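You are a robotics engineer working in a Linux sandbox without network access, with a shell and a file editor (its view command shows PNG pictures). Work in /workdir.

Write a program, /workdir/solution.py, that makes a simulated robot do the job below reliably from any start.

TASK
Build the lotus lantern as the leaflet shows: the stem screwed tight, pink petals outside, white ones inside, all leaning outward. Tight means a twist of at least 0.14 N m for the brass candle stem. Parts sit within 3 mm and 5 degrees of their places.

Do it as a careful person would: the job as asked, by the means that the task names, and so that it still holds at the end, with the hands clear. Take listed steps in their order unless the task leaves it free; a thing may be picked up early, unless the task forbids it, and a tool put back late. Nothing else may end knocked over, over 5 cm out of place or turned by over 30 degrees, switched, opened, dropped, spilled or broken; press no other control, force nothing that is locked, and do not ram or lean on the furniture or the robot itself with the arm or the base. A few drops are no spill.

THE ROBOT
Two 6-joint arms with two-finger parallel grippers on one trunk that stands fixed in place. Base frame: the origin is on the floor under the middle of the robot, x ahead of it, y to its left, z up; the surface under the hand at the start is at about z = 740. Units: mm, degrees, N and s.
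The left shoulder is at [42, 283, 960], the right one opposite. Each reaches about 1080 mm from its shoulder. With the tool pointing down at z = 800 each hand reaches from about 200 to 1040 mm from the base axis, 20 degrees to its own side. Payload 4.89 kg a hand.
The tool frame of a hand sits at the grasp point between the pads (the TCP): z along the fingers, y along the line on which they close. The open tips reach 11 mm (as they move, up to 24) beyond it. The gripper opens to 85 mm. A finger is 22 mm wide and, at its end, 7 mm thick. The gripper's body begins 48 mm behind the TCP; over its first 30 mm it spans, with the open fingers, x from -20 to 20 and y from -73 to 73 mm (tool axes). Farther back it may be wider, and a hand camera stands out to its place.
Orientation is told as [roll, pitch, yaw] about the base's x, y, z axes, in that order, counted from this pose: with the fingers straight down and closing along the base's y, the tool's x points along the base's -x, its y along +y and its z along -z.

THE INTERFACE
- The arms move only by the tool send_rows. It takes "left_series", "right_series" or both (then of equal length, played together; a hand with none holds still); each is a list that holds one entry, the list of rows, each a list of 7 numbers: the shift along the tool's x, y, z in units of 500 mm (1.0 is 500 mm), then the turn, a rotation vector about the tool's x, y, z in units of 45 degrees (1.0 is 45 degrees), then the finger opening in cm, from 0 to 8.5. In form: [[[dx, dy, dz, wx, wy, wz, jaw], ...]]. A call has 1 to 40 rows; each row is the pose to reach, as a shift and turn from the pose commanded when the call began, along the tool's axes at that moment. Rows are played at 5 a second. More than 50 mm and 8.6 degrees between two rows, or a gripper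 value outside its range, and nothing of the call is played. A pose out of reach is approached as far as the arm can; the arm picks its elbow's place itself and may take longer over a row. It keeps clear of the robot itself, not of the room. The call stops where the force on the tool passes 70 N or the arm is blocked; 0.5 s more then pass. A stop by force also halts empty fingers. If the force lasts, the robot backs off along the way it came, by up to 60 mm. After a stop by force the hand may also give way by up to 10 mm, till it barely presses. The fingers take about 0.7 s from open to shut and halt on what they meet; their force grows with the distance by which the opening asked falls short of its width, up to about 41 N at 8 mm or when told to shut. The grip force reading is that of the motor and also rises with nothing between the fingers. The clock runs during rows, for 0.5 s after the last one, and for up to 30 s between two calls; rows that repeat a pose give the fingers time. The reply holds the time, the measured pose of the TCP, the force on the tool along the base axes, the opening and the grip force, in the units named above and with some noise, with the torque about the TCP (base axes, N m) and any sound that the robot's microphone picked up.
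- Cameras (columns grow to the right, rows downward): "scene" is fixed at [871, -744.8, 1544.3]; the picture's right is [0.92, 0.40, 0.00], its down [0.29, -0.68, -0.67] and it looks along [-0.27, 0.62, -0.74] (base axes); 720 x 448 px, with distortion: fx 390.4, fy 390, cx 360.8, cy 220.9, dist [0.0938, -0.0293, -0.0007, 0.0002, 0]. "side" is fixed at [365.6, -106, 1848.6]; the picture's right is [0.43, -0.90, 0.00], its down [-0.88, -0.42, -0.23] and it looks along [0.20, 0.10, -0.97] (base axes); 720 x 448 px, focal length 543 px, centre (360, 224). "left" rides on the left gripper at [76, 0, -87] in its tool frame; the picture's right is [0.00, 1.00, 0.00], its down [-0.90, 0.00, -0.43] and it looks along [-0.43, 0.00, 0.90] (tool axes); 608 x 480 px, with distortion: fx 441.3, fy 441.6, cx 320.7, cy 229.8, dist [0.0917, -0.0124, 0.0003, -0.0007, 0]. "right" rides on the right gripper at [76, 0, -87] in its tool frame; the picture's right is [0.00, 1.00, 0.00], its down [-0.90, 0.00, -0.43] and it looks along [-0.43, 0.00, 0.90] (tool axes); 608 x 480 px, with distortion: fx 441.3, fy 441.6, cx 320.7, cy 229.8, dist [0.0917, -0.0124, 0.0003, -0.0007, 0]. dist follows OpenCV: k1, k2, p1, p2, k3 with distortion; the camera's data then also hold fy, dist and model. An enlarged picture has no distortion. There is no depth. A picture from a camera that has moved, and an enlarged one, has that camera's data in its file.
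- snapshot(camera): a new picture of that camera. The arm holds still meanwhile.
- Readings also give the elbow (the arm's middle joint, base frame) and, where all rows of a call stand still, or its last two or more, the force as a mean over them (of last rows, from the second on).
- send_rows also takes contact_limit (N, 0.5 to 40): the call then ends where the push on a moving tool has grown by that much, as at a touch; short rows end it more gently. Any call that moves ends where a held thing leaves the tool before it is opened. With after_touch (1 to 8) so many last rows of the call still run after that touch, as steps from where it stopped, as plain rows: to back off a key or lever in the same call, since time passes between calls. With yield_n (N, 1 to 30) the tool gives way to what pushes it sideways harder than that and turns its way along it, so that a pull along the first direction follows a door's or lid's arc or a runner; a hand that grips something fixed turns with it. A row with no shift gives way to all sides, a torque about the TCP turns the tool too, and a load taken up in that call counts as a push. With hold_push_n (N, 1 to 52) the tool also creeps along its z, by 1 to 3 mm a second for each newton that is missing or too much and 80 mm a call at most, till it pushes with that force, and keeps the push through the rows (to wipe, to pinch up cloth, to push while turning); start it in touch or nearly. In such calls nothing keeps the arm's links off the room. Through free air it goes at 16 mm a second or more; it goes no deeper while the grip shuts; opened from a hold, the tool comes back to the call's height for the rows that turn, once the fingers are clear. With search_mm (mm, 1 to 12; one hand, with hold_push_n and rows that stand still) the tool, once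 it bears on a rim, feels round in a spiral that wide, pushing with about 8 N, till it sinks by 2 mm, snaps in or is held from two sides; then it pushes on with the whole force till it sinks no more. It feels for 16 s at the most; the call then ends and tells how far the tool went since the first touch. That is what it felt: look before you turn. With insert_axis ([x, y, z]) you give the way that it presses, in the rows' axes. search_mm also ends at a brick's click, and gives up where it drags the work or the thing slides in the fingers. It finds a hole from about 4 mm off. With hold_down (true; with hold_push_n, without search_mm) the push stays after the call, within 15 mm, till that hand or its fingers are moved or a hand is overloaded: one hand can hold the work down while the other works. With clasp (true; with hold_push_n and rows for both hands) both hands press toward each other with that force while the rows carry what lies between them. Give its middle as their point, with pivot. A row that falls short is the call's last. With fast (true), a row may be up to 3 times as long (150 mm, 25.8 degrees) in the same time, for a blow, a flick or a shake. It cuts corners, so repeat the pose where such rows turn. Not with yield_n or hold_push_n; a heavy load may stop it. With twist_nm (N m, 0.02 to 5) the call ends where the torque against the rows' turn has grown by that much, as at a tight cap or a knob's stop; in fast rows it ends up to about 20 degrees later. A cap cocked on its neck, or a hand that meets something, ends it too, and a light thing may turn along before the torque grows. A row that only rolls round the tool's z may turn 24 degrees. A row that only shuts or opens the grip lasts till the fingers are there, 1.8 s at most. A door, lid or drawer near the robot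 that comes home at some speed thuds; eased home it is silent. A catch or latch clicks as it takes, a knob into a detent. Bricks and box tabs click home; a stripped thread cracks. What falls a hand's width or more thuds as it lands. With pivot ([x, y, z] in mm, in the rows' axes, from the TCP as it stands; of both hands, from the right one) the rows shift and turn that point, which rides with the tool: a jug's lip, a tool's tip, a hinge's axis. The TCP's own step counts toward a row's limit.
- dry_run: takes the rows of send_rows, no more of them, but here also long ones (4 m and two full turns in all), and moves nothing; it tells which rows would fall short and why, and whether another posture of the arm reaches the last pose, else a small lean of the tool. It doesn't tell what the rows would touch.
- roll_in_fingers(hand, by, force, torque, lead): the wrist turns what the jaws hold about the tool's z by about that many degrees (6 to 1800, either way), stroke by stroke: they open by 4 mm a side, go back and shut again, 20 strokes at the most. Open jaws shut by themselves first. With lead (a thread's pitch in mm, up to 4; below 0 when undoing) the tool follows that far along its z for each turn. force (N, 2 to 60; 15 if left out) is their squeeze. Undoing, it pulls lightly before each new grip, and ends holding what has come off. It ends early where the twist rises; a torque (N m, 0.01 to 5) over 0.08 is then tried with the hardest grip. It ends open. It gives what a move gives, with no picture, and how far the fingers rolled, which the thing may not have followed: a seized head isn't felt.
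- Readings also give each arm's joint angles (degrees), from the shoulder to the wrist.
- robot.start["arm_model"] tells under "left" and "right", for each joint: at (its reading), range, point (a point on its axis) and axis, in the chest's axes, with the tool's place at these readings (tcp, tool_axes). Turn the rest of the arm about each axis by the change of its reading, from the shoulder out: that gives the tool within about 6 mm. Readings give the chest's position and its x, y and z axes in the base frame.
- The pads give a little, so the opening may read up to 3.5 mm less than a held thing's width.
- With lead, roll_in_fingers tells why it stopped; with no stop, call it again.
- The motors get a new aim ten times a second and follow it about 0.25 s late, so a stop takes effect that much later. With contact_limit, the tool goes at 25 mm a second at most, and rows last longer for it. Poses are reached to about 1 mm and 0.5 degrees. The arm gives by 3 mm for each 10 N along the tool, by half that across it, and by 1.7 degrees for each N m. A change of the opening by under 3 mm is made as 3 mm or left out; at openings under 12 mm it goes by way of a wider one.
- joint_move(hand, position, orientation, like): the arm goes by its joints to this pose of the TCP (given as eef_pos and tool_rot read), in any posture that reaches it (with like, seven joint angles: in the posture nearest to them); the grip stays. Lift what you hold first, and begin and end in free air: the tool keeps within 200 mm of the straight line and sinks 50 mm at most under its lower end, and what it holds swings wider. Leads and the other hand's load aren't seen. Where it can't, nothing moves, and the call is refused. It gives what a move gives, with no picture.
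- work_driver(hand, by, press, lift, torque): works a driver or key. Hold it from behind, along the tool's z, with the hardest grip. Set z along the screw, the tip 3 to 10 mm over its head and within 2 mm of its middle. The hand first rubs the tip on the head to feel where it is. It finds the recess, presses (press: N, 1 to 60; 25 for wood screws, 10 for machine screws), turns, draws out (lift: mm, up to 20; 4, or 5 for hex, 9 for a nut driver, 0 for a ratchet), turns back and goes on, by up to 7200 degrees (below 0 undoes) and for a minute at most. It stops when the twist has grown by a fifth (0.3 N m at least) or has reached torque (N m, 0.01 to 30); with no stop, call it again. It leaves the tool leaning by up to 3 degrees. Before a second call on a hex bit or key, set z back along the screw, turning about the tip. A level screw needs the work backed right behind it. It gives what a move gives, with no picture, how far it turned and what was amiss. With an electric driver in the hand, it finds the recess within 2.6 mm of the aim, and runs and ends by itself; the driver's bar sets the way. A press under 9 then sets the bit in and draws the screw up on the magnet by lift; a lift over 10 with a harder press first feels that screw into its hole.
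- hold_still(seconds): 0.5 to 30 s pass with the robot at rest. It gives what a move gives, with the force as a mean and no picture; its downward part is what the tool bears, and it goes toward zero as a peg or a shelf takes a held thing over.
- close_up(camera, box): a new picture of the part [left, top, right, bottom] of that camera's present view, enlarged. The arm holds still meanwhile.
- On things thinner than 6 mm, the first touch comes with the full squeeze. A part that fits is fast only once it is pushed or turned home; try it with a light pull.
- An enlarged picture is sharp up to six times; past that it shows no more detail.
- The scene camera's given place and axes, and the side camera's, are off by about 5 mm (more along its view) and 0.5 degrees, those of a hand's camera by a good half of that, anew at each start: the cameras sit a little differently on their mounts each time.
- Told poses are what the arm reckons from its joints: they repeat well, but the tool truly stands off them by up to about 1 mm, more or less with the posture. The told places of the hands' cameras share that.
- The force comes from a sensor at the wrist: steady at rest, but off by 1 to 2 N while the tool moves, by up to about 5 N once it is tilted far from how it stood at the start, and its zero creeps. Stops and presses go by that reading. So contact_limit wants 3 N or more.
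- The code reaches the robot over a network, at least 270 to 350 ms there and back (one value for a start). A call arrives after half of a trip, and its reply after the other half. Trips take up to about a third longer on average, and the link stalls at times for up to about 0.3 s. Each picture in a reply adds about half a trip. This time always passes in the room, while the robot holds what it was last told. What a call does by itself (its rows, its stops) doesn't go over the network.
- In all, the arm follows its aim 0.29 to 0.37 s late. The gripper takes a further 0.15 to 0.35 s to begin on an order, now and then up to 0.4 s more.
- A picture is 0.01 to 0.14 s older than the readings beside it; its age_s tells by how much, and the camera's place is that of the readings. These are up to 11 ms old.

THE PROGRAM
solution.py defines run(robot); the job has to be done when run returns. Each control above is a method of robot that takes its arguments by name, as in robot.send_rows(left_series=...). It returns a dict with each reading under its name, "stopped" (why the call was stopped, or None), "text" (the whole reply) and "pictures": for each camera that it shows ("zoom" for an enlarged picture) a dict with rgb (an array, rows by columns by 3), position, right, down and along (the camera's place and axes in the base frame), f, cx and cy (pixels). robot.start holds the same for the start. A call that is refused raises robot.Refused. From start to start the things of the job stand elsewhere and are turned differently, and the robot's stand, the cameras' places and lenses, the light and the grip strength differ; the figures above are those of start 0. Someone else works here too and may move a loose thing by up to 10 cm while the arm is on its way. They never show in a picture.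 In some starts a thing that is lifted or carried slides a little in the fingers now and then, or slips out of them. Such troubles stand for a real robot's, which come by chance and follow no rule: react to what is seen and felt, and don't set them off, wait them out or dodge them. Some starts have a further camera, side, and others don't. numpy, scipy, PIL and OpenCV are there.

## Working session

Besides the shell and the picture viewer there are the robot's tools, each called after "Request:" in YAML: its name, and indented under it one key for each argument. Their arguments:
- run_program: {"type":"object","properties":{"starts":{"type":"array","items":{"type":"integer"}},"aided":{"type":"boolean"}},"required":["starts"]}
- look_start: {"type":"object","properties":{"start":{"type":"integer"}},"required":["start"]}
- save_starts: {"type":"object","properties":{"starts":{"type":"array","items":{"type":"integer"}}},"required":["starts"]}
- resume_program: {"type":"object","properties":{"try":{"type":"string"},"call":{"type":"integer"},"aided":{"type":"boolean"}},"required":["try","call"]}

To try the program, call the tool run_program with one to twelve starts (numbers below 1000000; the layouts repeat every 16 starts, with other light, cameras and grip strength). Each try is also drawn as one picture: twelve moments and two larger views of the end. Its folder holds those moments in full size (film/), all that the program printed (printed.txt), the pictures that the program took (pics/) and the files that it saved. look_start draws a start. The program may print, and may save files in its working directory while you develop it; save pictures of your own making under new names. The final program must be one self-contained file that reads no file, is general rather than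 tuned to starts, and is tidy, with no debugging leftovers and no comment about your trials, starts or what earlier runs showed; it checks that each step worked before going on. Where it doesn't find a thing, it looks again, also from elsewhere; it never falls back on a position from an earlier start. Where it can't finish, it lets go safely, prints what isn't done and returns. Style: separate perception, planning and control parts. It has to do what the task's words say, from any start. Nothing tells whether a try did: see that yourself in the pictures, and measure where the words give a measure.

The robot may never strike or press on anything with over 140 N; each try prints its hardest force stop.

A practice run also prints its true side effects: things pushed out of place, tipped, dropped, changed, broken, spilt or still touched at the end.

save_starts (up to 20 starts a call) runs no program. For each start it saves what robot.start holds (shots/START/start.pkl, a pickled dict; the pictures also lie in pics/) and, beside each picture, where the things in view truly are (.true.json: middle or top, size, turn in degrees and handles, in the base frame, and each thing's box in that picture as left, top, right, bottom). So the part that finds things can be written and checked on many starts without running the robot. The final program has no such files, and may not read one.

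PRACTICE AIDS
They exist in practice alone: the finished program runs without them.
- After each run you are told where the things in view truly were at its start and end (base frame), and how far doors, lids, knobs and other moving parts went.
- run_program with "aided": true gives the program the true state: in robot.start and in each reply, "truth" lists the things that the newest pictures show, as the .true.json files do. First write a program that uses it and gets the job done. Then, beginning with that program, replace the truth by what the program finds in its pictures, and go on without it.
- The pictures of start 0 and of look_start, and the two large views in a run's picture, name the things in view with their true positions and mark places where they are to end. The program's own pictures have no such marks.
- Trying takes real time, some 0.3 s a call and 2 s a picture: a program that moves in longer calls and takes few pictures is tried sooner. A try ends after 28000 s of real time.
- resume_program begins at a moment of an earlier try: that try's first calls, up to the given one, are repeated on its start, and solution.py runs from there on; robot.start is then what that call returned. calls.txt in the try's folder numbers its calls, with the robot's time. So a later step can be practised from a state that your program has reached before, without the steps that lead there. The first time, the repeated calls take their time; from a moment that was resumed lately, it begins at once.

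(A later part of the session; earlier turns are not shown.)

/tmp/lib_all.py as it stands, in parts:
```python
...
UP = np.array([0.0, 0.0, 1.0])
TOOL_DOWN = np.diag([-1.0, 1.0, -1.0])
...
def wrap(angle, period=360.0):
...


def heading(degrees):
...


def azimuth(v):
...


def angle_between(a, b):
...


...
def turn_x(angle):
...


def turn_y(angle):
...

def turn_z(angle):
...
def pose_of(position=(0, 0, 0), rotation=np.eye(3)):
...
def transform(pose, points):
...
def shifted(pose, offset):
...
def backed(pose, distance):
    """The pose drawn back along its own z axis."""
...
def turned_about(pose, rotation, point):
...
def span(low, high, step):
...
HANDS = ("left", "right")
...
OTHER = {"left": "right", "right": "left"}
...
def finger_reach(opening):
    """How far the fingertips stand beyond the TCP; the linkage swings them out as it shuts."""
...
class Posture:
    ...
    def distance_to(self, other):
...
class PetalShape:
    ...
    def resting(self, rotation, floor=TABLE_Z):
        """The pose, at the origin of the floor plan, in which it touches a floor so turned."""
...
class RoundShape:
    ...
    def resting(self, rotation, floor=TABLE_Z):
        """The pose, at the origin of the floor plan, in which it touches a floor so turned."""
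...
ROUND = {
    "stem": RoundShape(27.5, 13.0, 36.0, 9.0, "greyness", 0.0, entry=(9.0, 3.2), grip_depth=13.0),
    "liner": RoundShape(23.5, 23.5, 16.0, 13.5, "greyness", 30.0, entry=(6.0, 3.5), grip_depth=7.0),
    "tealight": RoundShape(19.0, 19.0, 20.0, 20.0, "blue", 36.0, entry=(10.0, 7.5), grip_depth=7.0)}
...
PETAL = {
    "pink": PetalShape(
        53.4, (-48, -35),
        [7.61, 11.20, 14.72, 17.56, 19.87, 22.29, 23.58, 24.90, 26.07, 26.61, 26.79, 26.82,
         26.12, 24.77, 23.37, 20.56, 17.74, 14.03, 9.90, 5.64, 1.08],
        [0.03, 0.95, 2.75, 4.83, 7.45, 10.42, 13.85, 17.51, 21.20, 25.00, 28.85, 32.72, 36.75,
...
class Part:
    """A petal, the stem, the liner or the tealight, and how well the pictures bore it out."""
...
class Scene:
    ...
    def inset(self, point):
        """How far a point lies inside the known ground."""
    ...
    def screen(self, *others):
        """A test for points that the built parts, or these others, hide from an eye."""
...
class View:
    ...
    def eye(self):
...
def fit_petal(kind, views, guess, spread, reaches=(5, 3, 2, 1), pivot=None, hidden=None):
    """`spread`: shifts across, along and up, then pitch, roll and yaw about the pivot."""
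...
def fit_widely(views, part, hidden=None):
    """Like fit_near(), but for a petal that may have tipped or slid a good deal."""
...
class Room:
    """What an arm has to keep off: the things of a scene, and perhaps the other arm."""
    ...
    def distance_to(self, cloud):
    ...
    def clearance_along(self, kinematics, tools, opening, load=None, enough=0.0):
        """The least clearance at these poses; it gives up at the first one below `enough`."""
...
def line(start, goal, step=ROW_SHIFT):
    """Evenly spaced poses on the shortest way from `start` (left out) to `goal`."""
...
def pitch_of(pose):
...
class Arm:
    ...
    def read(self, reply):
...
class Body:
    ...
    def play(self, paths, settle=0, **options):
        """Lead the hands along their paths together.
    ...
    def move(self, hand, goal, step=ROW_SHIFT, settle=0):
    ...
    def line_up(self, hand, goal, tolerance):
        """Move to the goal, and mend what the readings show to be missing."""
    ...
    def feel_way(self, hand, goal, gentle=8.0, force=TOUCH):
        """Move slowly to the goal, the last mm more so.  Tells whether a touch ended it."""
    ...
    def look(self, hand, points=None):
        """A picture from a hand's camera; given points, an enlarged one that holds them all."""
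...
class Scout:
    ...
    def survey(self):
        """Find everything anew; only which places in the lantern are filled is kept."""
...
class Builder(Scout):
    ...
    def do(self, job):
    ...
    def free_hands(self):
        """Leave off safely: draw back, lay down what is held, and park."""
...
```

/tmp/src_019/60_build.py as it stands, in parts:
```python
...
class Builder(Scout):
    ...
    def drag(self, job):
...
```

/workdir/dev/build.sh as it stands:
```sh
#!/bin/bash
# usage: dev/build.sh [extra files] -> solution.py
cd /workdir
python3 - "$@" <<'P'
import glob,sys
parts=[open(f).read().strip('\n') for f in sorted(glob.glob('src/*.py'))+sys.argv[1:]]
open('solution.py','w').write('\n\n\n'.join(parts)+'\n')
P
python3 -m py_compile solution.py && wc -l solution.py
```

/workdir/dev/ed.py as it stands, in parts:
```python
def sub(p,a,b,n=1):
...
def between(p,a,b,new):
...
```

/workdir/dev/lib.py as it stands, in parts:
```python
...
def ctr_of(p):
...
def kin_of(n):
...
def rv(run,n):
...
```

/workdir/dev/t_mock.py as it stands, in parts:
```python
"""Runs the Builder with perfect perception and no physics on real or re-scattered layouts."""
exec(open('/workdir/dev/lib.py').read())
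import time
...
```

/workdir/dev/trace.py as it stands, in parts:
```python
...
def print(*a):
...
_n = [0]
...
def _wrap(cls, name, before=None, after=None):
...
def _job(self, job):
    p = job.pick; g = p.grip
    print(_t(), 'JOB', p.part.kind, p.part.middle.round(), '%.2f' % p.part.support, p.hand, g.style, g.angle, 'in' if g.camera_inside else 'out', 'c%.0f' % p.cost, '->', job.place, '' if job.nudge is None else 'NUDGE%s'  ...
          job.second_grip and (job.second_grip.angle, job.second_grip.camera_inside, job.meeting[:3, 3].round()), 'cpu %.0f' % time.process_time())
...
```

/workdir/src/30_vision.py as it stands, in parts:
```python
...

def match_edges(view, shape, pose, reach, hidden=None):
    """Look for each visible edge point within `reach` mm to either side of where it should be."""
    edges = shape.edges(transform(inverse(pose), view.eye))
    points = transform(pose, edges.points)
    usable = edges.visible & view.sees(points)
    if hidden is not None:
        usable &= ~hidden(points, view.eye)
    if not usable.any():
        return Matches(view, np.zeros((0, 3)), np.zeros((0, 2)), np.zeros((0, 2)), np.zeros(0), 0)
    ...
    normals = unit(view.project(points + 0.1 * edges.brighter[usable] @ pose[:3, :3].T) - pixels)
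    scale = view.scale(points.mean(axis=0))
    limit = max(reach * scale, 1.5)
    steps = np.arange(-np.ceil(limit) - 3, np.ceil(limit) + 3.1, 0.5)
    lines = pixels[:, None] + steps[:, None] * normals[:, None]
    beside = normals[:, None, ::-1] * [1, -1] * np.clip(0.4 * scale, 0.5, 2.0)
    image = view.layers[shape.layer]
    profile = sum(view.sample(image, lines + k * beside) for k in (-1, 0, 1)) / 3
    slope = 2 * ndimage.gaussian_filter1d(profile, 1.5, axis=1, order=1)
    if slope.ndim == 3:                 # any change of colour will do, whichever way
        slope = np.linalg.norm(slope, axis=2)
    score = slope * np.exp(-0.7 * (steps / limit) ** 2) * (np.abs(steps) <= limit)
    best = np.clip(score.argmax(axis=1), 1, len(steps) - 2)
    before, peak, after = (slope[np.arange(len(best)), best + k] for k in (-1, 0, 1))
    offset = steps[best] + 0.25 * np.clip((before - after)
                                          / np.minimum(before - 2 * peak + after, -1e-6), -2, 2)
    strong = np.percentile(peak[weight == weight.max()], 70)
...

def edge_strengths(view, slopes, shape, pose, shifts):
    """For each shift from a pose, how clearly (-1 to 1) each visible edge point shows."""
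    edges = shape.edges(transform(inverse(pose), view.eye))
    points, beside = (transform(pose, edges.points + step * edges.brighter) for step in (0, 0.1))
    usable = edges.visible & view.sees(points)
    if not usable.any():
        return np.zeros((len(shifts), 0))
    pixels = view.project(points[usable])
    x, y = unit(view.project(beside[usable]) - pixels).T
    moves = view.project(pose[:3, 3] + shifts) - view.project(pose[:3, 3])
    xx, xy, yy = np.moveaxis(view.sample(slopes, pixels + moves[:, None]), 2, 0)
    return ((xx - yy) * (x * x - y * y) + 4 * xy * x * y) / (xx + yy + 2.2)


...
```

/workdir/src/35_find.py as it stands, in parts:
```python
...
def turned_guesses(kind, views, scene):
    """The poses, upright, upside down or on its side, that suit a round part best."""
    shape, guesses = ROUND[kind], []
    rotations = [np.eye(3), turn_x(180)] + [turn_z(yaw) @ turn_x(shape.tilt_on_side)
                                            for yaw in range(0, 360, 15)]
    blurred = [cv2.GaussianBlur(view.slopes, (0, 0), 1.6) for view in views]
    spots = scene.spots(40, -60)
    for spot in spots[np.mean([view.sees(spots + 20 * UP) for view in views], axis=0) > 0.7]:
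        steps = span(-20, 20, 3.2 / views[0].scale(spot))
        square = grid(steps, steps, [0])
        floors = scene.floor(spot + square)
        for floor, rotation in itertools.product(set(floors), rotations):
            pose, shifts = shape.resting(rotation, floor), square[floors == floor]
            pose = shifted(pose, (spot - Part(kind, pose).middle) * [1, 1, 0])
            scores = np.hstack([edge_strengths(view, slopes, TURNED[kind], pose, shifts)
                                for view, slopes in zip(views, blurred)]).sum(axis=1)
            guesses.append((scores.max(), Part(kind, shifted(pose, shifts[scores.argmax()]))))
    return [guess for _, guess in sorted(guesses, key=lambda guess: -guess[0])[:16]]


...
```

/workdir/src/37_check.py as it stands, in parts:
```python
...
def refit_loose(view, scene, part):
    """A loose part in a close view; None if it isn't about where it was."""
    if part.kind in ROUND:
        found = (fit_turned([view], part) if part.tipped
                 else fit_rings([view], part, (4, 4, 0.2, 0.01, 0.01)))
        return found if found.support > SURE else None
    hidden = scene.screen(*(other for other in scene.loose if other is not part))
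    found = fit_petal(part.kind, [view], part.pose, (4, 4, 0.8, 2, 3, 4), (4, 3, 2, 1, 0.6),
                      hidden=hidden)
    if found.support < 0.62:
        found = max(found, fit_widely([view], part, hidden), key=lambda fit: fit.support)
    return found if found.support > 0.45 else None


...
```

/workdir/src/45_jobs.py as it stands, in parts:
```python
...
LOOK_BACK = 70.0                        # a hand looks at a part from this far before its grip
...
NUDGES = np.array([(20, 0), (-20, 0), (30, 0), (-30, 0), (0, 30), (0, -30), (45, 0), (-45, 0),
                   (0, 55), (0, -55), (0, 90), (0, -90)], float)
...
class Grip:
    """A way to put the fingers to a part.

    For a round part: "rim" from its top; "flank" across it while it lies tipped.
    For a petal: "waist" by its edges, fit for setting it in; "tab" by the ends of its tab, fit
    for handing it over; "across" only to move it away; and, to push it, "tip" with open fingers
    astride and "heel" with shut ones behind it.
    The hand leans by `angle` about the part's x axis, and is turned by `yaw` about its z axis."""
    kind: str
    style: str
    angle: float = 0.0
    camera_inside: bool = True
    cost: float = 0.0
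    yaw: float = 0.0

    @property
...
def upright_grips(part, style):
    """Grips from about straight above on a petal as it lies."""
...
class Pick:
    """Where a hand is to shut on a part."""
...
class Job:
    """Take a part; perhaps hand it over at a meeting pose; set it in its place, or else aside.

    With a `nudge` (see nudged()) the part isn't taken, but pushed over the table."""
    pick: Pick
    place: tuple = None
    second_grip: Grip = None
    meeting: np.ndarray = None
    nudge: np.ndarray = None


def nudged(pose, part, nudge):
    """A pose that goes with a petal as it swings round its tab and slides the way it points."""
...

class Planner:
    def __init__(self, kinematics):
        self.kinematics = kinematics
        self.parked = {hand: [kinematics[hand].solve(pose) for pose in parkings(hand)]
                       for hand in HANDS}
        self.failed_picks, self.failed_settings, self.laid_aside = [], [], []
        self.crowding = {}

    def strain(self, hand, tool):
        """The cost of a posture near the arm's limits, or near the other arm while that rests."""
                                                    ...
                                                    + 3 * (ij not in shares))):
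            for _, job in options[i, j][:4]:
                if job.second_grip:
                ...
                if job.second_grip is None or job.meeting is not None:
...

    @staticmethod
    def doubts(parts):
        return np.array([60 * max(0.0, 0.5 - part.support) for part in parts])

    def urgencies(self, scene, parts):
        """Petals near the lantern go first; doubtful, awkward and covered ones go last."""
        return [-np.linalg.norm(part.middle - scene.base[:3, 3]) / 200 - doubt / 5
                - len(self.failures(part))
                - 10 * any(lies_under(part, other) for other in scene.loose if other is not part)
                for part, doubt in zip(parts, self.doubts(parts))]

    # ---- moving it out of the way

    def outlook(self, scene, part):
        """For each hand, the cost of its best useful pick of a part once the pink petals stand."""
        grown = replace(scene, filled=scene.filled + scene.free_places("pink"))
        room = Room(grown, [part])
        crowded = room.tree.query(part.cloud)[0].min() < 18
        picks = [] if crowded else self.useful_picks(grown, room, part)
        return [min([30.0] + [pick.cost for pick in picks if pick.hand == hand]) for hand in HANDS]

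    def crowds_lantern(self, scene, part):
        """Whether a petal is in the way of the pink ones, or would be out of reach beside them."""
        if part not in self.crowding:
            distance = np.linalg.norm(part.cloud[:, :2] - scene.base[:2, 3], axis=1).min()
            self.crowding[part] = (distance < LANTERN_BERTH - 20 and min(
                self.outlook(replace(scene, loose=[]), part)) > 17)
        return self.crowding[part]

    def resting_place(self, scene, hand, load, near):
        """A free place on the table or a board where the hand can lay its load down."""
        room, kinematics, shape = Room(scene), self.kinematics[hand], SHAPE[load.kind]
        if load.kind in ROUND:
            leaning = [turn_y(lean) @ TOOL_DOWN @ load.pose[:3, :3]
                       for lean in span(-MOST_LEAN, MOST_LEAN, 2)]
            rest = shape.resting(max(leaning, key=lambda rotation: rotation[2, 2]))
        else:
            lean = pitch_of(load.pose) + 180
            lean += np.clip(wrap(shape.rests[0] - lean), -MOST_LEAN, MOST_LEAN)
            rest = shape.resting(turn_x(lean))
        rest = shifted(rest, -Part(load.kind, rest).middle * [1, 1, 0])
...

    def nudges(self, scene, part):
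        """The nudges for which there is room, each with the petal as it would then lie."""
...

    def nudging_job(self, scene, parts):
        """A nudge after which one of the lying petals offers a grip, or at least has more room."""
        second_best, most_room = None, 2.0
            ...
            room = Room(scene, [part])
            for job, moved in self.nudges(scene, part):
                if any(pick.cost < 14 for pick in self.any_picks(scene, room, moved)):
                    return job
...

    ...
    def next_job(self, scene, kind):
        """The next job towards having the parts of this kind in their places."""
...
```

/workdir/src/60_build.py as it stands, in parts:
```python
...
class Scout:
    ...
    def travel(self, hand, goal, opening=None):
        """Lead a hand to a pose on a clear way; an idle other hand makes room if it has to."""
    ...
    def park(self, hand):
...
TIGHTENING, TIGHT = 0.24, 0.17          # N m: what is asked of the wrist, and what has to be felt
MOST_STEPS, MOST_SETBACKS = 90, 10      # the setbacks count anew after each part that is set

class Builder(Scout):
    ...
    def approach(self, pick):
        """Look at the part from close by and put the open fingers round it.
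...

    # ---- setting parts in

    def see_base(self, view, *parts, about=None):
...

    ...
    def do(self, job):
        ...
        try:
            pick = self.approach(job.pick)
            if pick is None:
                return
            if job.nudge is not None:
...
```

```bash
cd /workdir && cat > /tmp/c.py <<'E'
exec(open('/workdir/dev/lib.py').read())
src=open('/workdir/src/30_vision.py').read()
s=src[src.index('def match_edges'):src.index('def edge_strengths')]
s=s.replace("    slope = 2 * nd","    if GL and isinstance(shape,PetalShape): profile=ndimage.grey_opening(profile,(1,2*int(GL*scale)+1))\n    slope = 2 * nd")
exec(s)
for n in (97,112,127,252):
  for GL in (0,.7,1.1,1.5):
    v,e,sc=rv(0,n)
    part=min(sc.loose,key=lambda p:np.linalg.norm(p.middle-[518,10,743]))
    hidden=sc.screen(*(o for o in sc.loose if o is not part))
    f=fit_petal(part.kind,[v],part.pose,(4,4,.8,2,3,4),(4,3,2,1,.6),hidden=hidden); w=fit_widely([v],part,hidden)
    print(n,GL,'%.2f'%part.support,'%.2f'%f.support,f.middle,'%.2f'%w.support,w.middle, ctr_of(part),ctr_of(w),pitch_of(w.pose))
E
OMP_NUM_THREADS=1 python3 /tmp/c.py
```

```text
97 0 0.67 0.59 [528.5   11.52 743.96] 0.67 [532.57  11.54 750.26] [536.04  11.29 745.16] [540.03  11.33 753.1 ] 112.62745196219099
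97 0.7 0.67 0.62 [528.56  11.52 744.  ] 0.65 [532.5   11.52 750.17] [536.04  11.29 745.16] [539.97  11.3  753.01] 112.58852951846623
97 1.1 0.67 0.62 [528.56  11.52 744.  ] 0.66 [532.58  11.53 750.28] [536.04  11.29 745.16] [540.04  11.32 753.12] 112.64035914641008
97 1.5 0.67 0.61 [528.56  11.51 744.  ] 0.66 [532.59  11.53 750.29] [536.04  11.29 745.16] [540.05  11.32 753.14] 112.64766155253258
112 0 0.81 0.61 [528.05   9.79 744.64] 0.66 [531.86   9.62 750.53] [535.12  10.12 746.24] [539.32   9.46 753.4 ] 112.78033336863116
112 0.7 0.81 0.68 [528.15   9.76 744.68] 0.63 [531.72   9.65 750.33] [535.12  10.12 746.24] [539.18   9.49 753.19] 112.69195011016315
112 1.1 0.81 0.68 [528.15   9.76 744.68] 0.64 [531.75   9.65 750.38] [535.12  10.12 746.24] [539.21   9.48 753.23] 112.71168724578625
112 1.5 0.81 0.68 [528.14   9.76 744.67] 0.64 [531.74   9.64 750.37] [535.12  10.12 746.24] [539.2    9.48 753.22] 112.71484383558588
127 0 0.80 0.74 [527.44   9.9  744.77] 0.71 [527.35   9.85 746.45] [535.05  10.11 746.37] [535.07   9.7  748.53] 106.81703790341042
127 0.7 0.80 0.71 [527.49   9.89 744.72] 0.71 [527.47   9.88 745.85] [535.05  10.11 746.37] [535.08   9.72 748.28] 109.4868291860799
127 1.1 0.80 0.71 [527.49   9.89 744.72] 0.70 [527.48   9.88 745.87] [535.05  10.11 746.37] [535.1    9.72 748.27] 109.25725288262572
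127 1.5 0.80 0.72 [527.49   9.89 744.72] 0.70 [527.48   9.87 745.88] [535.05  10.11 746.37] [535.1    9.72 748.27] 109.19669579252358
252 0 1.00 0.78 [496.52  -0.39 744.5 ] 0.85 [495.67  -1.19 746.31] [491.07  -6.17 745.31] [490.35  -6.56 748.9 ] 110.67037331807865
252 0.7 1.00 0.79 [496.54  -0.4  744.55] 0.86 [495.64  -1.21 746.39] [491.07  -6.17 745.31] [490.34  -6.59 748.98] 110.73792646693425
252 1.1 1.00 0.79 [496.55  -0.39 744.53] 0.86 [495.66  -1.2  746.36] [491.07  -6.17 745.31] [490.35  -6.58 748.95] 110.72770506314578
252 1.5 1.00 0.79 [496.55  -0.39 744.53] 0.86 [495.66  -1.2  746.36] [491.07  -6.17 745.31] [490.35  -6.58 748.96] 110.72670610292361
```

```bash
cd /workdir && cat > /tmp/e.py <<'E'
exec(open('/workdir/dev/ed.py').read())
sub('src/37_check.py','''        found = max(found, fit_widely([view], part, hidden), key=lambda fit: fit.support)
''','''        freer = fit_widely([view], part, hidden)    # one view tells depth badly, so it has to
        if found.support < 0.45 or freer.support > found.support + 0.13:    # be clearly better
            found = freer
''')
sub('src/37_check.py','''        freer = fit_widely([view], part, hidden)    # one view tells depth badly, so it has to
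        if found.support < 0.45 or freer.support > found.support + 0.13:    # be clearly better
''','''        freer = fit_widely([view], part, hidden)        # glare can mislead it as to the depth
        if found.support < 0.45 or freer.support > found.support + 0.13:
''')
sub('src/35_find.py','''    """The poses, upright, upside down or on its side, that suit a round part best."""
    shape, guesses = ROUND[kind], []
    rotations = [np.eye(3), turn_x(180)] + [turn_z(yaw) @ turn_x(shape.tilt_on_side)
                                            for yaw in range(0, 360, 15)]
''','''    """The poses, on an end, on its side or leaning, that suit a round part best."""
    shape, guesses = ROUND[kind], []
    rotations = [turn_z(yaw) @ turn_x(tilt)
                 for tilt, step in ((0, 360), (180, 360), (shape.tilt_on_side, 15), (26, 30))
                 for yaw in range(0, 360, step)]
''')
sub('src/45_jobs.py','''    With a `nudge` (see nudged()) the part isn't taken, but pushed over the table."""''',
'''    With a `nudge` (see nudged()) the part isn't taken, but pushed over the table; with a `drag`
    the shut fingers press on it and draw it along by that vector."""''')
sub('src/45_jobs.py','''    nudge: np.ndarray = None
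''','''    nudge: np.ndarray = None
    drag: np.ndarray = None
''')
sub('src/45_jobs.py','''class Planner:
''','''def pressing_poses(part):
    """Poses in which an edge of the shut fingers rests on a petal's blade, the steepest first."""
    spots = transform(part.pose, PETAL[part.kind].rim[[11, 8, 14, 17, 5]] * [0, 1, 1])
    for lean, spot, bearing in itertools.product((15, -15, 35, 52), spots, range(0, 360, 30)):
        rotation = turn_z(bearing) @ turn_y(lean) @ TOOL_DOWN
        yield pose_of(spot + UP - rotation @ [-11 * np.sign(lean), 0, finger_reach(0)], rotation)


class Planner:
''')
between('src/45_jobs.py','    def nudges(self','    def nudging_job(','''    @staticmethod
    def can_slide(scene, room, part, stages):
        """Whether a petal has room to pass through these stages, and stays on the table."""
        leeway = min(3.0, room.distance_to(part.cloud) - 2)
        return (min(room.distance_to(stage.cloud) for stage in stages) >= leeway
                and scene.inset(stages[-1].middle) >= min(-25, scene.inset(part.middle)))

    def nudges(self, scene, room, part):
        """The nudges for which there is room, each with the petal as it would then lie."""
        picks = {style: self.picks(scene, Room(scene), part, upright_grips(part, style))
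                 for style in ("tip", "heel")}
        for nudge in NUDGES:
            steps = np.outer([0.25, 0.5, 0.75, 1.0], nudge)
            stages = [Part(part.kind, nudged(part.pose, part, step)) for step in steps]
            if not self.can_slide(scene, room, part, stages):
                continue
            for pick in picks["heel" if nudge[1] > 0 else "tip"]:
                way = [nudged(pick.tool, part, step) for step in steps]
                if room.clearance_along(self.kinematics[pick.hand], way, pick.grip.opening) > 0:
                    yield Job(pick, nudge=nudge), stages[-1]
                    break

    def drags(self, scene, room, part):
        """The drags for which there is room, each with the petal as it would then lie."""
        whole = Room(scene)
        picks = (Pick(part, hand, Grip(part.kind, "back"), tool, 0.0)
                 for tool in pressing_poses(part) for hand in HANDS
                 if self.strain(hand, tool) < 3 and whole.clearance_along(
                     self.kinematics[hand], [backed(tool, back) for back in (5, 25, LOOK_BACK)], 0,
                     enough=1) >= 1)
        picks = list(itertools.islice(picks, 12))
        for distance, bearing in itertools.product((50, 90), range(0, 360, 30)):
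            steps = np.outer(span(0, distance, 10)[1:], heading(bearing))
            stages = [Part(part.kind, shifted(part.pose, step)) for step in steps]
            if not self.can_slide(scene, room, part, stages):
                continue
            for pick in picks:
                way = [shifted(backed(pick.tool, 3), step) for step in steps]
                way.append(backed(way[-1], LOOK_BACK))
                if room.clearance_along(self.kinematics[pick.hand], way, 0, enough=2) >= 2:
                    yield Job(pick, drag=steps[-1]), stages[-1]
                    break

''')
sub('src/45_jobs.py','''            for job, moved in self.nudges(scene, part):
''','''            for job, moved in itertools.chain(self.nudges(scene, room, part),
                                              self.drags(scene, room, part)):
''')
sub('src/45_jobs.py','''"""A nudge after which one of the lying petals offers a grip, or at least has more room."""''','''"""A nudge or drag after which a lying petal offers a grip, or at least has more room."""''')
sub('src/45_jobs.py','''    for handing it over; "across" only to move it away; and, to push it, "tip" with open fingers
    astride and "heel" with shut ones behind it.
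''','''    for handing it over; "across" only to move it away; to push it, "tip" with open fingers
    astride and "heel" with shut ones behind it; and to drag it, "back" with shut ones on it.
''')
sub('src/60_build.py','''    # ---- setting parts in
''','''    def drag(self, pick, shift):
        """Press the shut fingers on a petal and draw it over the table."""
        hand, arm = pick.hand, self.arms[pick.hand]
        self.outdated = True
        self.park(OTHER[hand])
        self.travel(hand, backed(pick.tool, LOOK_BACK), 0.0)
        self.body.line_up(hand, backed(pick.tool, 20), tolerance=1.0)
        if self.body.feel_way(hand, backed(pick.tool, -20), gentle=30):
            self.body.play({hand: line(arm.aim, shifted(arm.aim, shift), 4)},
                           hold_push_n=DRAGGING_PUSH, insert_axis=list(map(float, -arm.aim[2, :3])))
        arm.aim = arm.tool
        self.body.move(hand, backed(arm.aim, LOOK_BACK), step=12)

    # ---- setting parts in
''')
sub('src/60_build.py','''        try:
            pick = self.approach(job.pick)
''','''        try:
            if job.drag is not None:
                return self.drag(job.pick, job.drag)
            pick = self.approach(job.pick)
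''')
sub('src/60_build.py','''MOST_STEPS,''','''DRAGGING_PUSH = 4.0                     # N
MOST_STEPS,''')
sub('dev/trace.py',"'' if job.nudge is None else 'NUDGE%s' % job.nudge,","'' if job.nudge is None else 'NUDGE%s' % job.nudge, '' if job.drag is None else 'DRAG%s' % job.drag,")
E
python3 /tmp/e.py; cat > /tmp/d.py <<'E'
exec(open('/workdir/dev/lib.py').read())
import time
v,e,sc=rv(0,299) if glob.glob('/workdir/runs/022_start0/v299.pkl') else rv(0,298)
pl=Planner(kin_of(0)); t0=time.time()
j=pl.next_job(sc,'white'); print(j.pick.hand,j.pick.tool,j.nudge,j.drag,time.time()-t0)
# random petals near the finished lantern
rng=np.random.default_rng(0); res=[]
for i in range(40):
    while True:
        a=rng.uniform(90,270); r=rng.uniform(100,170)
        pose=PETAL['white'].resting(turn_z(rng.uniform(0,360))@turn_x(109)); p=Part('white',pose)
        p=Part('white',shifted(pose,(sc.base[:3,3]+r*heading(a)-p.middle)*[1,1,0]))
        if Room(replace(sc,loose=[])).distance_to(p.cloud)>0: break
    sc.loose=[p]; t0=time.time(); j=pl.next_job(sc,'white')
    print('%.0f %.0f rel yaw %.0f'%(a,r,wrap(azimuth(p.middle-p.pose[:3,3])-a)), j and (j.pick.grip.style,j.nudge,j.drag,'%.0f'%angle_between(j.pick.tool[:3,2],-UP)),'%.1fs'%(time.time()-t0))
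E
OMP_NUM_THREADS=1 python3 /tmp/d.py
```

```text
left [[  0.97  -0.     0.26 563.94]
 [ -0.    -1.    -0.   -49.29]
 [  0.26   0.    -0.97 770.81]
 [  0.     0.     0.     1.  ]] None [-25.   43.3   0. ] 1.6081020832061768
205 119 rel yaw 80 ('back', None, array([-50.,   0.,   0.]), '35') 2.8s
199 151 rel yaw -93 ('tab', None, None, '24') 0.4s
258 157 rel yaw 13 ('tip', array([-20.,   0.]), None, '0') 1.3s
201 127 rel yaw 68 ('back', None, array([-50.,   0.,   0.]), '35') 3.0s
267 148 rel yaw -122 ('tab', None, None, '0') 0.5s
214 127 rel yaw 105 ('back', None, array([-43.3,  25. ,   0. ]), '35') 3.0s
220 137 rel yaw 162 ('tab', None, None, '0') 0.5s
177 162 rel yaw 69 ('back', None, array([-43.3,  25. ,   0. ]), '15') 2.0s
154 140 rel yaw -129 ('tab', None, None, '0') 0.4s
197 124 rel yaw -146 ('tab', None, None, '12') 0.4s
250 116 rel yaw -116 ('back', None, array([-25. , -43.3,   0. ]), '35') 3.2s
151 111 rel yaw -78 ('back', None, array([-90.,   0.,   0.]), '52') 4.2s
233 116 rel yaw 55 ('back', None, array([-43.3, -25. ,   0. ]), '35') 2.9s
163 114 rel yaw 140 ('tab', None, None, '12') 0.5s
169 167 rel yaw -79 ('tab', None, None, '12') 0.4s
167 143 rel yaw 102 ('tab', None, None, '24') 0.5s
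261 132 rel yaw -78 ('back', None, array([ -0., -50.,   0.]), '15') 2.8s
165 151 rel yaw 1 ('back', None, array([-25. ,  43.3,   0. ]), '15') 2.8s
258 108 rel yaw -85 ('back', None, array([ -0., -50.,   0.]), '52') 3.1s
257 168 rel yaw 18 ('tip', array([-20.,   0.]), None, '0') 1.6s
245 169 rel yaw 9 ('across', None, None, '0') 0.8s
238 134 rel yaw 116 ('back', None, array([-43.3,  25. ,   0. ]), '15') 2.7s
234 165 rel yaw 131 ('tab', None, None, '0') 0.5s
187 131 rel yaw 58 ('back', None, array([-77.94,  45.  ,   0.  ]), '15') 4.4s
152 130 rel yaw 106 ('back', None, array([-90.,   0.,   0.]), '35') 3.0s
250 116 rel yaw 65 ('back', None, array([-90.,   0.,   0.]), '35') 3.9s
236 139 rel yaw 138 ('tab', None, None, '12') 0.4s
164 157 rel yaw -29 ('tip', array([30.,  0.]), None, '0') 1.7s
263 126 rel yaw -154 ('tab', None, None, '0') 0.4s
197 159 rel yaw 125 ('tab', None, None, '0') 0.4s
163 164 rel yaw 122 ('tab', None, None, '0') 0.5s
178 168 rel yaw 11 ('across', None, None, '0') 0.8s
146 119 rel yaw 75 ('back', None, array([-90.,   0.,   0.]), '35') 3.0s
249 136 rel yaw 145 ('tab', None, None, '12') 0.6s
269 122 rel yaw 67 ('back', None, array([-25. , -43.3,   0. ]), '35') 3.9s
248 157 rel yaw -98 ('back', None, array([-50.,   0.,   0.]), '15') 1.9s
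263 165 rel yaw -83 ('tab', None, None, '24') 0.5s
245 117 rel yaw 76 ('back', None, array([-77.94,  45.  ,   0.  ]), '35') 3.8s
211 150 rel yaw 120 ('tab', None, None, '0') 0.5s
161 164 rel yaw -49 ('tip', array([45.,  0.]), None, '0') 2.4s
```

```bash
cd /workdir && cat > dev/z2.py <<'E'
_pp = pressing_poses
def _near(b, part):
    T = [t for t in b.body.robot.snapshot(camera='scene').get('truth', []) if part.kind in t['name']]
    t = min(T, key=lambda t: np.linalg.norm(np.array(t['centre']) - part.middle)); return t['centre'], t['yaw'], t['tilt']
def run(robot):
    global pressing_poses
    b = Builder(robot); b.survey()
    for kind in PETAL:
        parts = [p for p in b.scene.loose if p.kind == kind and p.pose[2, 2] < 0.9]
        for part, lean in zip(parts, (15, 35, 52, 35)):
            pressing_poses = lambda part: (p for p in _pp(part) if abs(angle_between(p[:3, 2], -UP) - lean) < 1)
            room = Room(b.scene, [part])
            job, moved = next(b.planner.drags(b.scene, room, part), (None, None))
            if job is None: print('none'); continue
            before = _near(b, part)
            try: b.do(job); b.park(job.pick.hand)
            except Setback as s: print('Setback', s); b.free_hands()
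            after = _near(b, moved)
            print('DRAGGED', kind, lean, job.drag, np.array(after[0]) - before[0], before[1:], after[1:])
            b.scene.loose.remove(part); b.scene.loose.append(moved)
_wrap(Body, 'take_in', after=lambda self, r, c, reply: print('   TEXT', reply['text'][:200].replace('\n', ' | '), [a.force for a in self.arms.values()]) if 'push' in reply['text'][:300] else None)
E
dev/build.sh dev/trace.py dev/z2.py
```

```text
3071 solution.py
```

Request:
run_program:
  starts: [0,3]
  aided: true

```text
start 0: the program ran to its end; ended at 180 s after 82 calls; force stops 0; side effects: none; picture: runs/023_start0/film.png
truly, at the start (base frame, mm): lantern base middle [703.0, -14.0, 756.0], turned 96.0 degrees; amber glass liner middle [779.0, 142.0, 748.0], turned 57.0 degrees; tall tealight middle [456.0, -327.0, 750.0], turned -15.0 degrees; pink petal middle [661.0, 338.0, 752.0], turned 120.0 degrees; pink petal middle [821.0, 291.0, 742.0], turned -153.0 degrees; pink petal middle [445.0, 22.0, 742.0], turned -72.0 degrees; pink petal middle [466.0, 183.0, 742.0], turned -22.0 degrees; pink petal middle [449.0, 302.0, 742.0], turned 119.0 degrees; pink petal middle [547.0, 342.0, 752.0], turned 118.0 degrees; white petal middle [537.0, 11.0, 746.0], turned -92.0 degrees; white petal middle [467.0, -433.0, 746.0], turned 84.0 degrees; white petal middle [577.0, -534.0, 746.0], turned 105.0 degrees; white petal middle [767.0, -272.0, 746.0], turned 170.0 degrees; white petal middle [514.0, -105.0, 746.0], turned 7.0 degrees; white petal middle [653.0, -176.0, 746.0], turned 152.0 degrees; brass candle stem middle [451.0, -251.0, 758.0], turned -130.0 degrees
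truly, at the end (base frame, mm): lantern base middle [703.0, -14.0, 756.0], turned 96.0 degrees; amber glass liner middle [779.0, 142.0, 748.0], turned 57.0 degrees; tall tealight middle [456.0, -327.0, 750.0], turned -15.0 degrees; pink petal middle [692.0, 338.0, 752.0], turned 119.0 degrees; pink petal middle [821.0, 291.0, 742.0], turned -153.0 degrees; pink petal middle [445.0, 22.0, 742.0], turned -72.0 degrees; pink petal middle [465.0, 183.0, 742.0], turned -22.0 degrees; pink petal middle [449.0, 302.0, 742.0], turned 119.0 degrees; pink petal middle [576.0, 343.0, 752.0], turned 120.0 degrees; white petal middle [537.0, 15.0, 746.0], turned -93.0 degrees; white petal middle [466.0, -404.0, 746.0], turned 95.0 degrees; white petal middle [588.0, -528.0, 746.0], turned 105.0 degrees; white petal middle [767.0, -272.0, 746.0], turned 170.0 degrees; white petal middle [514.0, -105.0, 746.0], turned 7.0 degrees; white petal middle [654.0, -176.0, 746.0], turned 153.0 degrees; brass candle stem middle [451.0, -251.0, 758.0], turned -130.0 degrees

start 3: the program ran to its end; ended at 212 s after 91 calls; force stops 0; side effects: none; picture: runs/023_start3/film.png
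truly, at the start (base frame, mm): lantern base middle [647.0, -65.0, 756.0], turned -90.0 degrees; amber glass liner middle [484.0, -10.0, 748.0], turned 127.0 degrees; tall tealight middle [555.0, 64.0, 750.0], turned -69.0 degrees; pink petal middle [571.0, 306.0, 781.0], turned -90.0 degrees; pink petal middle [463.0, 338.0, 742.0], turned 123.0 degrees; pink petal middle [536.0, 230.0, 752.0], turned -62.0 degrees; pink petal middle [774.0, 349.0, 742.0], turned -7.0 degrees; pink petal middle [781.0, 249.0, 742.0], turned 180.0 degrees; pink petal middle [699.0, 125.0, 752.0], turned 28.0 degrees; white petal middle [472.0, -100.0, 746.0], turned 97.0 degrees; white petal middle [440.0, -181.0, 746.0], turned -92.0 degrees; white petal middle [544.0, -539.0, 746.0], turned -94.0 degrees; white petal middle [498.0, -272.0, 746.0], turned -107.0 degrees; white petal middle [762.0, -362.0, 792.0], turned -86.0 degrees; white petal middle [643.0, -232.0, 751.0], turned -27.0 degrees; brass candle stem middle [510.0, -393.0, 758.0], turned 23.0 degrees
truly, at the end (base frame, mm): lantern base middle [647.0, -65.0, 756.0], turned -90.0 degrees; amber glass liner middle [484.0, -10.0, 748.0], turned 127.0 degrees; tall tealight middle [555.0, 64.0, 750.0], turned -69.0 degrees; pink petal middle [571.0, 306.0, 781.0], turned -90.0 degrees; pink petal middle [495.0, 355.0, 742.0], turned 122.0 degrees; pink petal middle [520.0, 239.0, 752.0], turned -66.0 degrees; pink petal middle [774.0, 350.0, 742.0], turned -7.0 degrees; pink petal middle [782.0, 249.0, 742.0], turned -179.0 degrees; pink petal middle [699.0, 125.0, 752.0], turned 28.0 degrees; white petal middle [472.0, -100.0, 746.0], turned 97.0 degrees; white petal middle [444.0, -181.0, 746.0], turned -90.0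 degrees; white petal middle [552.0, -540.0, 746.0], turned -92.0 degrees; white petal middle [510.0, -272.0, 746.0], turned -107.0 degrees; white petal middle [762.0, -362.0, 792.0], turned -86.0 degrees; white petal middle [642.0, -234.0, 751.0], turned -27.0 degrees; brass candle stem middle [510.0, -393.0, 758.0], turned 23.0 degrees
```

```bash
cd /workdir && for s in 0 3; do grep -E "DRAGGED|Setback|none|touch|TEXT|!!" runs/023_start$s/log.txt | cut -c1-260; done
```

```text
  64   touch [  0.1   0.4 -15.3] [ 1.  -0.3  2. ]
DRAGGED pink 15 [50.  0.  0.] [29.  1.  0.] (118.0, 35) (120.0, 35)
  82   touch [  0.    0.2 -15.4] [ 2.2 -0.8  2.1]
DRAGGED pink 35 [ 0. 50.  0.] [-1.  0.  0.] (-22.0, 48) (-22.0, 48)
 100   touch [  1.1  -0.4 -11.4] [0.8 0.  1.5]
DRAGGED pink 52 [50.  0.  0.] [31.  0.  0.] (120.0, 35) (119.0, 35)
none
 116   touch [  0.9   0.1 -22.3] [0.4 1.5 0.4]
DRAGGED white 15 [43.3 25.   0. ] [11.  6.  0.] (105.0, 109) (105.0, 109)
 132   touch [ -0.1   0.1 -23.1] [ 0.6  2.4 -0.6]
DRAGGED white 35 [ 0. 50.  0.] [-1. 29.  0.] (84.0, 109) (95.0, 109)
 152   touch [  0.1  -0.2 -23.8] [ 1.3 -0.7  2.8]
DRAGGED white 52 [25.  43.3  0. ] [0. 4. 0.] (-92.0, 109) (-93.0, 109)
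 171   touch [  0.4   0.3 -22.9] [0.1 2.9 0. ]
DRAGGED white 35 [50.  0.  0.] [1. 0. 0.] (152.0, 109) (153.0, 109)
  64   touch [ -0.3   0.2 -14.8] [0.  1.9 2.2]
DRAGGED pink 15 [-43.3  25.    0. ] [-16.   9.   0.] (-62.0, 35) (-66.0, 35)
  83   touch [  0.5   0.3 -13.6] [-0.2  2.8  4.6]
DRAGGED pink 35 [43.3 25.   0. ] [32. 17.  0.] (123.0, 48) (122.0, 48)
 102   touch [  0.8  -0.1 -14.3] [-0.2  5.6  8.6]
DRAGGED pink 52 [-43.3  25.    0. ] [0. 0. 0.] (-7.0, 48) (-7.0, 48)
 125   touch [  0.7   0.1 -12.7] [0.5 0.9 3. ]
DRAGGED pink 35 [50.  0.  0.] [1. 1. 0.] (-180.0, 48) (-179.0, 48)
 143   touch [  0.4   0.3 -23. ] [0.3 0.1 1.2]
DRAGGED white 15 [50.  0.  0.] [ 8. -1.  0.] (-94.0, 109) (-92.0, 109)
 163   touch [ -0.1   0.2 -22.5] [0.6 2.8 3.6]
DRAGGED white 35 [50.  0.  0.] [4. 0. 0.] (-92.0, 110) (-90.0, 109)
 185   touch [  0.8  -0.6 -23.7] [0.  5.6 8.4]
DRAGGED white 52 [50.  0.  0.] [-1. -2.  0.] (-27.0, 94) (-27.0, 93)
 203   touch [  0.1  -0.1 -23.3] [ 1.6 -0.9  0.2]
DRAGGED white 35 [50.  0.  0.] [12.  0.  0.] (-107.0, 109) (-107.0, 109)
```

```bash
cd /workdir && sed -n '20,50p' runs/023_start3/calls.txt | cut -c1-420
```

```text
20 36.5 s send_rows
21 36.9 s close_up
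22 42.0 s send_rows
23 42.4 s close_up
24 45.7 s send_rows
25 54.4 s snapshot
26 57.2 s send_rows
27 59.2 s send_rows
28 63.5 s send_rows
29 67.0 s send_rows
30 69.2 s send_rows
31 72.4 s send_rows
32 72.7 s snapshot
33 73.3 s snapshot
34 75.9 s send_rows
35 78.8 s send_rows
36 83.2 s send_rows
37 86.7 s send_rows
38 89.0 s send_rows
39 91.2 s send_rows
40 91.5 s snapshot
41 92.1 s snapshot
42 95.7 s send_rows
43 97.7 s send_rows
44 102.0 s send_rows
45 105.5 s send_rows
46 107.7 s send_rows
47 111.0 s send_rows
48 111.3 s snapshot
49 112.0 s snapshot
50 116.6 s send_rows
```

View /workdir/runs/023_start3/film.png

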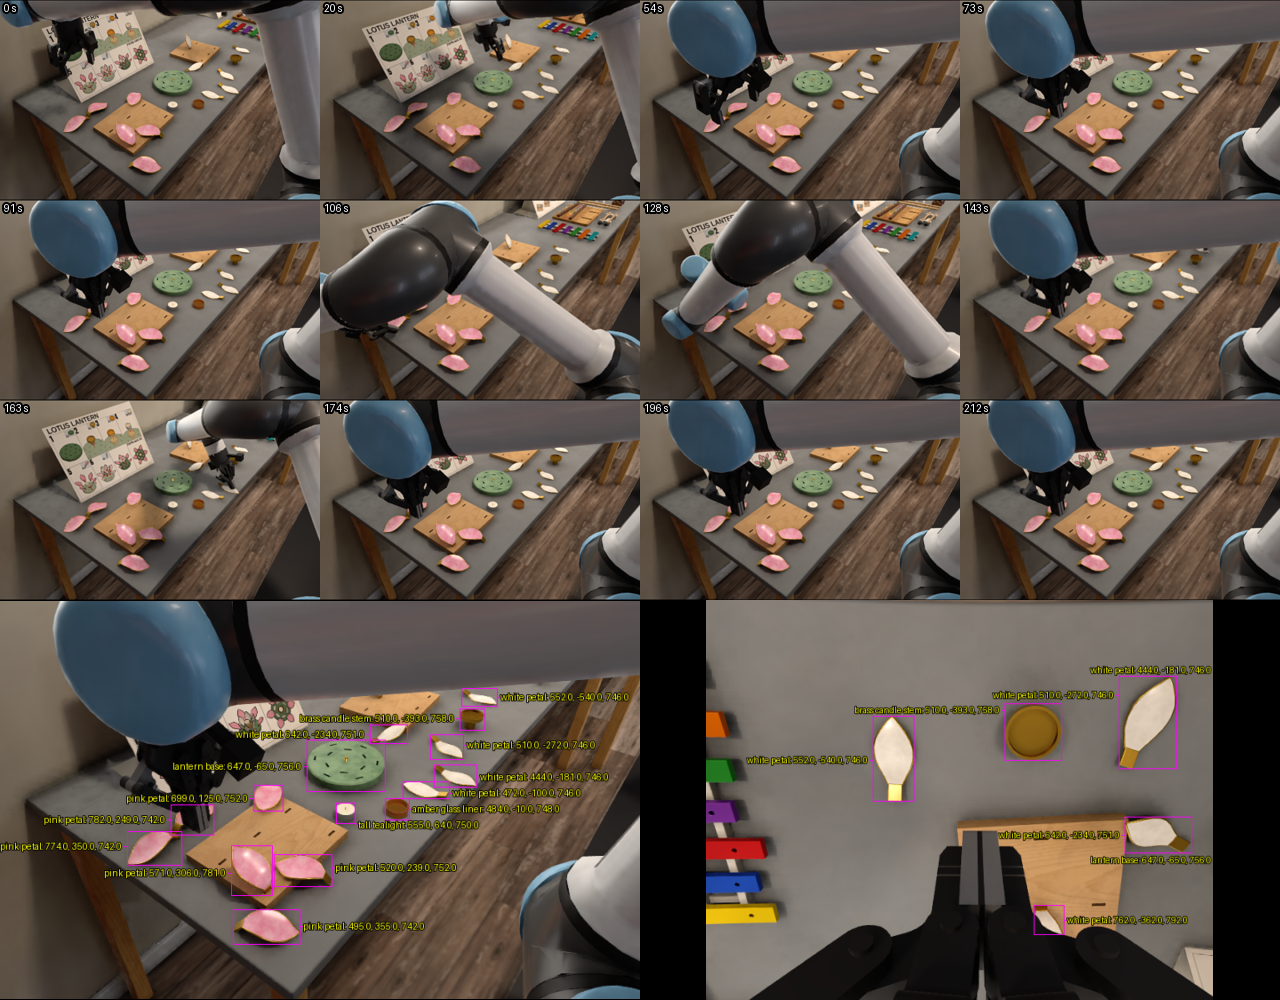

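```bash
cd /workdir && cat > dev/z2.py <<'E'
_pp = pressing_poses
def _near(b, part):
    T = [t for h in ('scene',) for t in b.body.robot.snapshot(camera=h).get('truth', []) if part.kind in t['name']]
    t = min(T, key=lambda t: np.linalg.norm(np.array(t['centre']) - part.middle)); return t['centre'], t['yaw'], t['tilt']
def _drag(self, pick, shift, mode):
    hand, arm = pick.hand, self.arms[pick.hand]
    self.park(OTHER[hand])
    self.travel(hand, backed(pick.tool, LOOK_BACK), 0.0)
    self.body.line_up(hand, backed(pick.tool, 20), tolerance=1.0)
    f0 = arm.force
    if self.body.feel_way(hand, backed(pick.tool, -20), gentle=30):
        z0 = arm.tool[2, 3]
        if mode > 0: opt = dict(hold_push_n=mode, insert_axis=list(map(float, -arm.aim[2, :3]))); self.body.play({hand: [arm.aim] * 6}, **opt)
        else: opt = {}; self.body.move(hand, shifted(arm.aim, mode * UP), settle=2)
        print('    pressed', arm.force - f0, '%.1f' % (arm.tool[2, 3] - z0), self.body.reply['text'][:160].replace('\n', '|'))
        if mode > 0: arm.aim = arm.tool
        for k in range(2):
            self.body.play({hand: line(arm.aim, shifted(arm.aim, shift / 2), 4)}, **opt)
            print('    moved', arm.force - f0, '%.1f' % (arm.tool[2, 3] - z0))
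            if mode > 0: arm.aim = arm.tool
        self.body.look(hand)
    arm.aim = arm.tool
    self.body.move(hand, shifted(arm.aim, 8 * UP))
    self.body.move(hand, backed(arm.aim, LOOK_BACK), step=12)
def run(robot):
    global pressing_poses
    b = Builder(robot); b.survey()
    kind = 'white' if b.scene.base[0, 3] > 680 else 'pink'
    for lean, mode in itertools.product((15, 35, 52), (5, 10, -1.5, -3)):
        pressing_poses = lambda part: (p for p in _pp(part) if abs(angle_between(p[:3, 2], -UP) - lean) < 1)
        parts = [p for p in b.scene.loose if p.kind == kind and abs(wrap(pitch_of(p.pose) - PETAL[kind].rests[0])) < 4]
        job = None
        for part in parts:
            job, moved = next(b.planner.drags(b.scene, Room(b.scene, [part]), part), (None, None))
            if job: break
        if job is None: print('none'); continue
        before = _near(b, part)
        try: _drag(b, job.pick, job.drag, mode); b.park(job.pick.hand)
        except Setback as s: print('Setback', s); b.free_hands()
        after = _near(b, moved); d = np.array(after[0]) - before[0]
        print('DRAGGED', kind, lean, mode, 'rel %.0f' % wrap(azimuth(job.drag) - azimuth(-job.pick.tool[:3, 2])), job.drag, d, before[1:], after[1:], 'v%d' % _n[0])
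        b.scene.loose.remove(part); b.scene.loose.append(Part(kind, shifted(turned_about(part.pose, turn_z(after[1] - before[1]), np.array(before[0])), d)))
E
dev/build.sh dev/trace.py dev/z2.py
```

```text
3092 solution.py
```

Request:
run_program:
  starts: [0,3]
  aided: true

```text
start 0: the program ran to its end; ended at 323 s after 173 calls; force stops 0; side effects: none; picture: runs/024_start0/film.png
truly, at the start (base frame, mm): lantern base middle [703.0, -14.0, 756.0], turned 96.0 degrees; amber glass liner middle [779.0, 142.0, 748.0], turned 57.0 degrees; tall tealight middle [456.0, -327.0, 750.0], turned -15.0 degrees; pink petal middle [661.0, 338.0, 752.0], turned 120.0 degrees; pink petal middle [821.0, 291.0, 742.0], turned -153.0 degrees; pink petal middle [445.0, 22.0, 742.0], turned -72.0 degrees; pink petal middle [466.0, 183.0, 742.0], turned -22.0 degrees; pink petal middle [449.0, 302.0, 742.0], turned 119.0 degrees; pink petal middle [547.0, 342.0, 752.0], turned 118.0 degrees; white petal middle [537.0, 11.0, 746.0], turned -92.0 degrees; white petal middle [467.0, -433.0, 746.0], turned 84.0 degrees; white petal middle [577.0, -534.0, 746.0], turned 105.0 degrees; white petal middle [767.0, -272.0, 746.0], turned 170.0 degrees; white petal middle [514.0, -105.0, 746.0], turned 7.0 degrees; white petal middle [653.0, -176.0, 746.0], turned 152.0 degrees; brass candle stem middle [451.0, -251.0, 758.0], turned -130.0 degrees
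truly, at the end (base frame, mm): lantern base middle [703.0, -14.0, 756.0], turned 96.0 degrees; amber glass liner middle [779.0, 142.0, 748.0], turned 57.0 degrees; tall tealight middle [456.0, -327.0, 750.0], turned -15.0 degrees; pink petal middle [661.0, 338.0, 752.0], turned 120.0 degrees; pink petal middle [821.0, 291.0, 742.0], turned -153.0 degrees; pink petal middle [445.0, 22.0, 742.0], turned -72.0 degrees; pink petal middle [466.0, 183.0, 742.0], turned -22.0 degrees; pink petal middle [449.0, 302.0, 742.0], turned 119.0 degrees; pink petal middle [547.0, 342.0, 752.0], turned 118.0 degrees; white petal middle [547.0, 26.0, 746.0], turned -96.0 degrees; white petal middle [468.0, -427.0, 746.0], turned 83.0 degrees; white petal middle [590.0, -527.0, 746.0], turned 104.0 degrees; white petal middle [784.0, -259.0, 746.0], turned 173.0 degrees; white petal middle [515.0, -105.0, 746.0], turned 5.0 degrees; white petal middle [698.0, -180.0, 746.0], turned 148.0 degrees; brass candle stem middle [451.0, -251.0, 758.0], turned -130.0 degrees

start 3: the program ran to its end; ended at 355 s after 172 calls; force stops 0; side effects: none; picture: runs/024_start3/film.png
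truly, at the start (base frame, mm): lantern base middle [647.0, -65.0, 756.0], turned -90.0 degrees; amber glass liner middle [484.0, -10.0, 748.0], turned 127.0 degrees; tall tealight middle [555.0, 64.0, 750.0], turned -69.0 degrees; pink petal middle [571.0, 306.0, 781.0], turned -90.0 degrees; pink petal middle [463.0, 338.0, 742.0], turned 123.0 degrees; pink petal middle [536.0, 230.0, 752.0], turned -62.0 degrees; pink petal middle [774.0, 349.0, 742.0], turned -7.0 degrees; pink petal middle [781.0, 249.0, 742.0], turned 180.0 degrees; pink petal middle [699.0, 125.0, 752.0], turned 28.0 degrees; white petal middle [472.0, -100.0, 746.0], turned 97.0 degrees; white petal middle [440.0, -181.0, 746.0], turned -92.0 degrees; white petal middle [544.0, -539.0, 746.0], turned -94.0 degrees; white petal middle [498.0, -272.0, 746.0], turned -107.0 degrees; white petal middle [762.0, -362.0, 792.0], turned -86.0 degrees; white petal middle [643.0, -232.0, 751.0], turned -27.0 degrees; brass candle stem middle [510.0, -393.0, 758.0], turned 23.0 degrees
truly, at the end (base frame, mm): lantern base middle [647.0, -65.0, 756.0], turned -90.0 degrees; amber glass liner middle [484.0, -10.0, 748.0], turned 127.0 degrees; tall tealight middle [555.0, 64.0, 750.0], turned -69.0 degrees; pink petal middle [571.0, 306.0, 781.0], turned -90.0 degrees; pink petal middle [623.0, 381.0, 742.0], turned 124.0 degrees; pink petal middle [536.0, 230.0, 752.0], turned -62.0 degrees; pink petal middle [771.0, 348.0, 742.0], turned -6.0 degrees; pink petal middle [823.0, 290.0, 742.0], turned -175.0 degrees; pink petal middle [699.0, 125.0, 752.0], turned 28.0 degrees; white petal middle [472.0, -100.0, 746.0], turned 97.0 degrees; white petal middle [440.0, -181.0, 746.0], turned -92.0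 degrees; white petal middle [544.0, -539.0, 746.0], turned -94.0 degrees; white petal middle [498.0, -272.0, 746.0], turned -107.0 degrees; white petal middle [762.0, -362.0, 792.0], turned -86.0 degrees; white petal middle [643.0, -232.0, 751.0], turned -27.0 degrees; brass candle stem middle [510.0, -393.0, 758.0], turned 23.0 degrees
```

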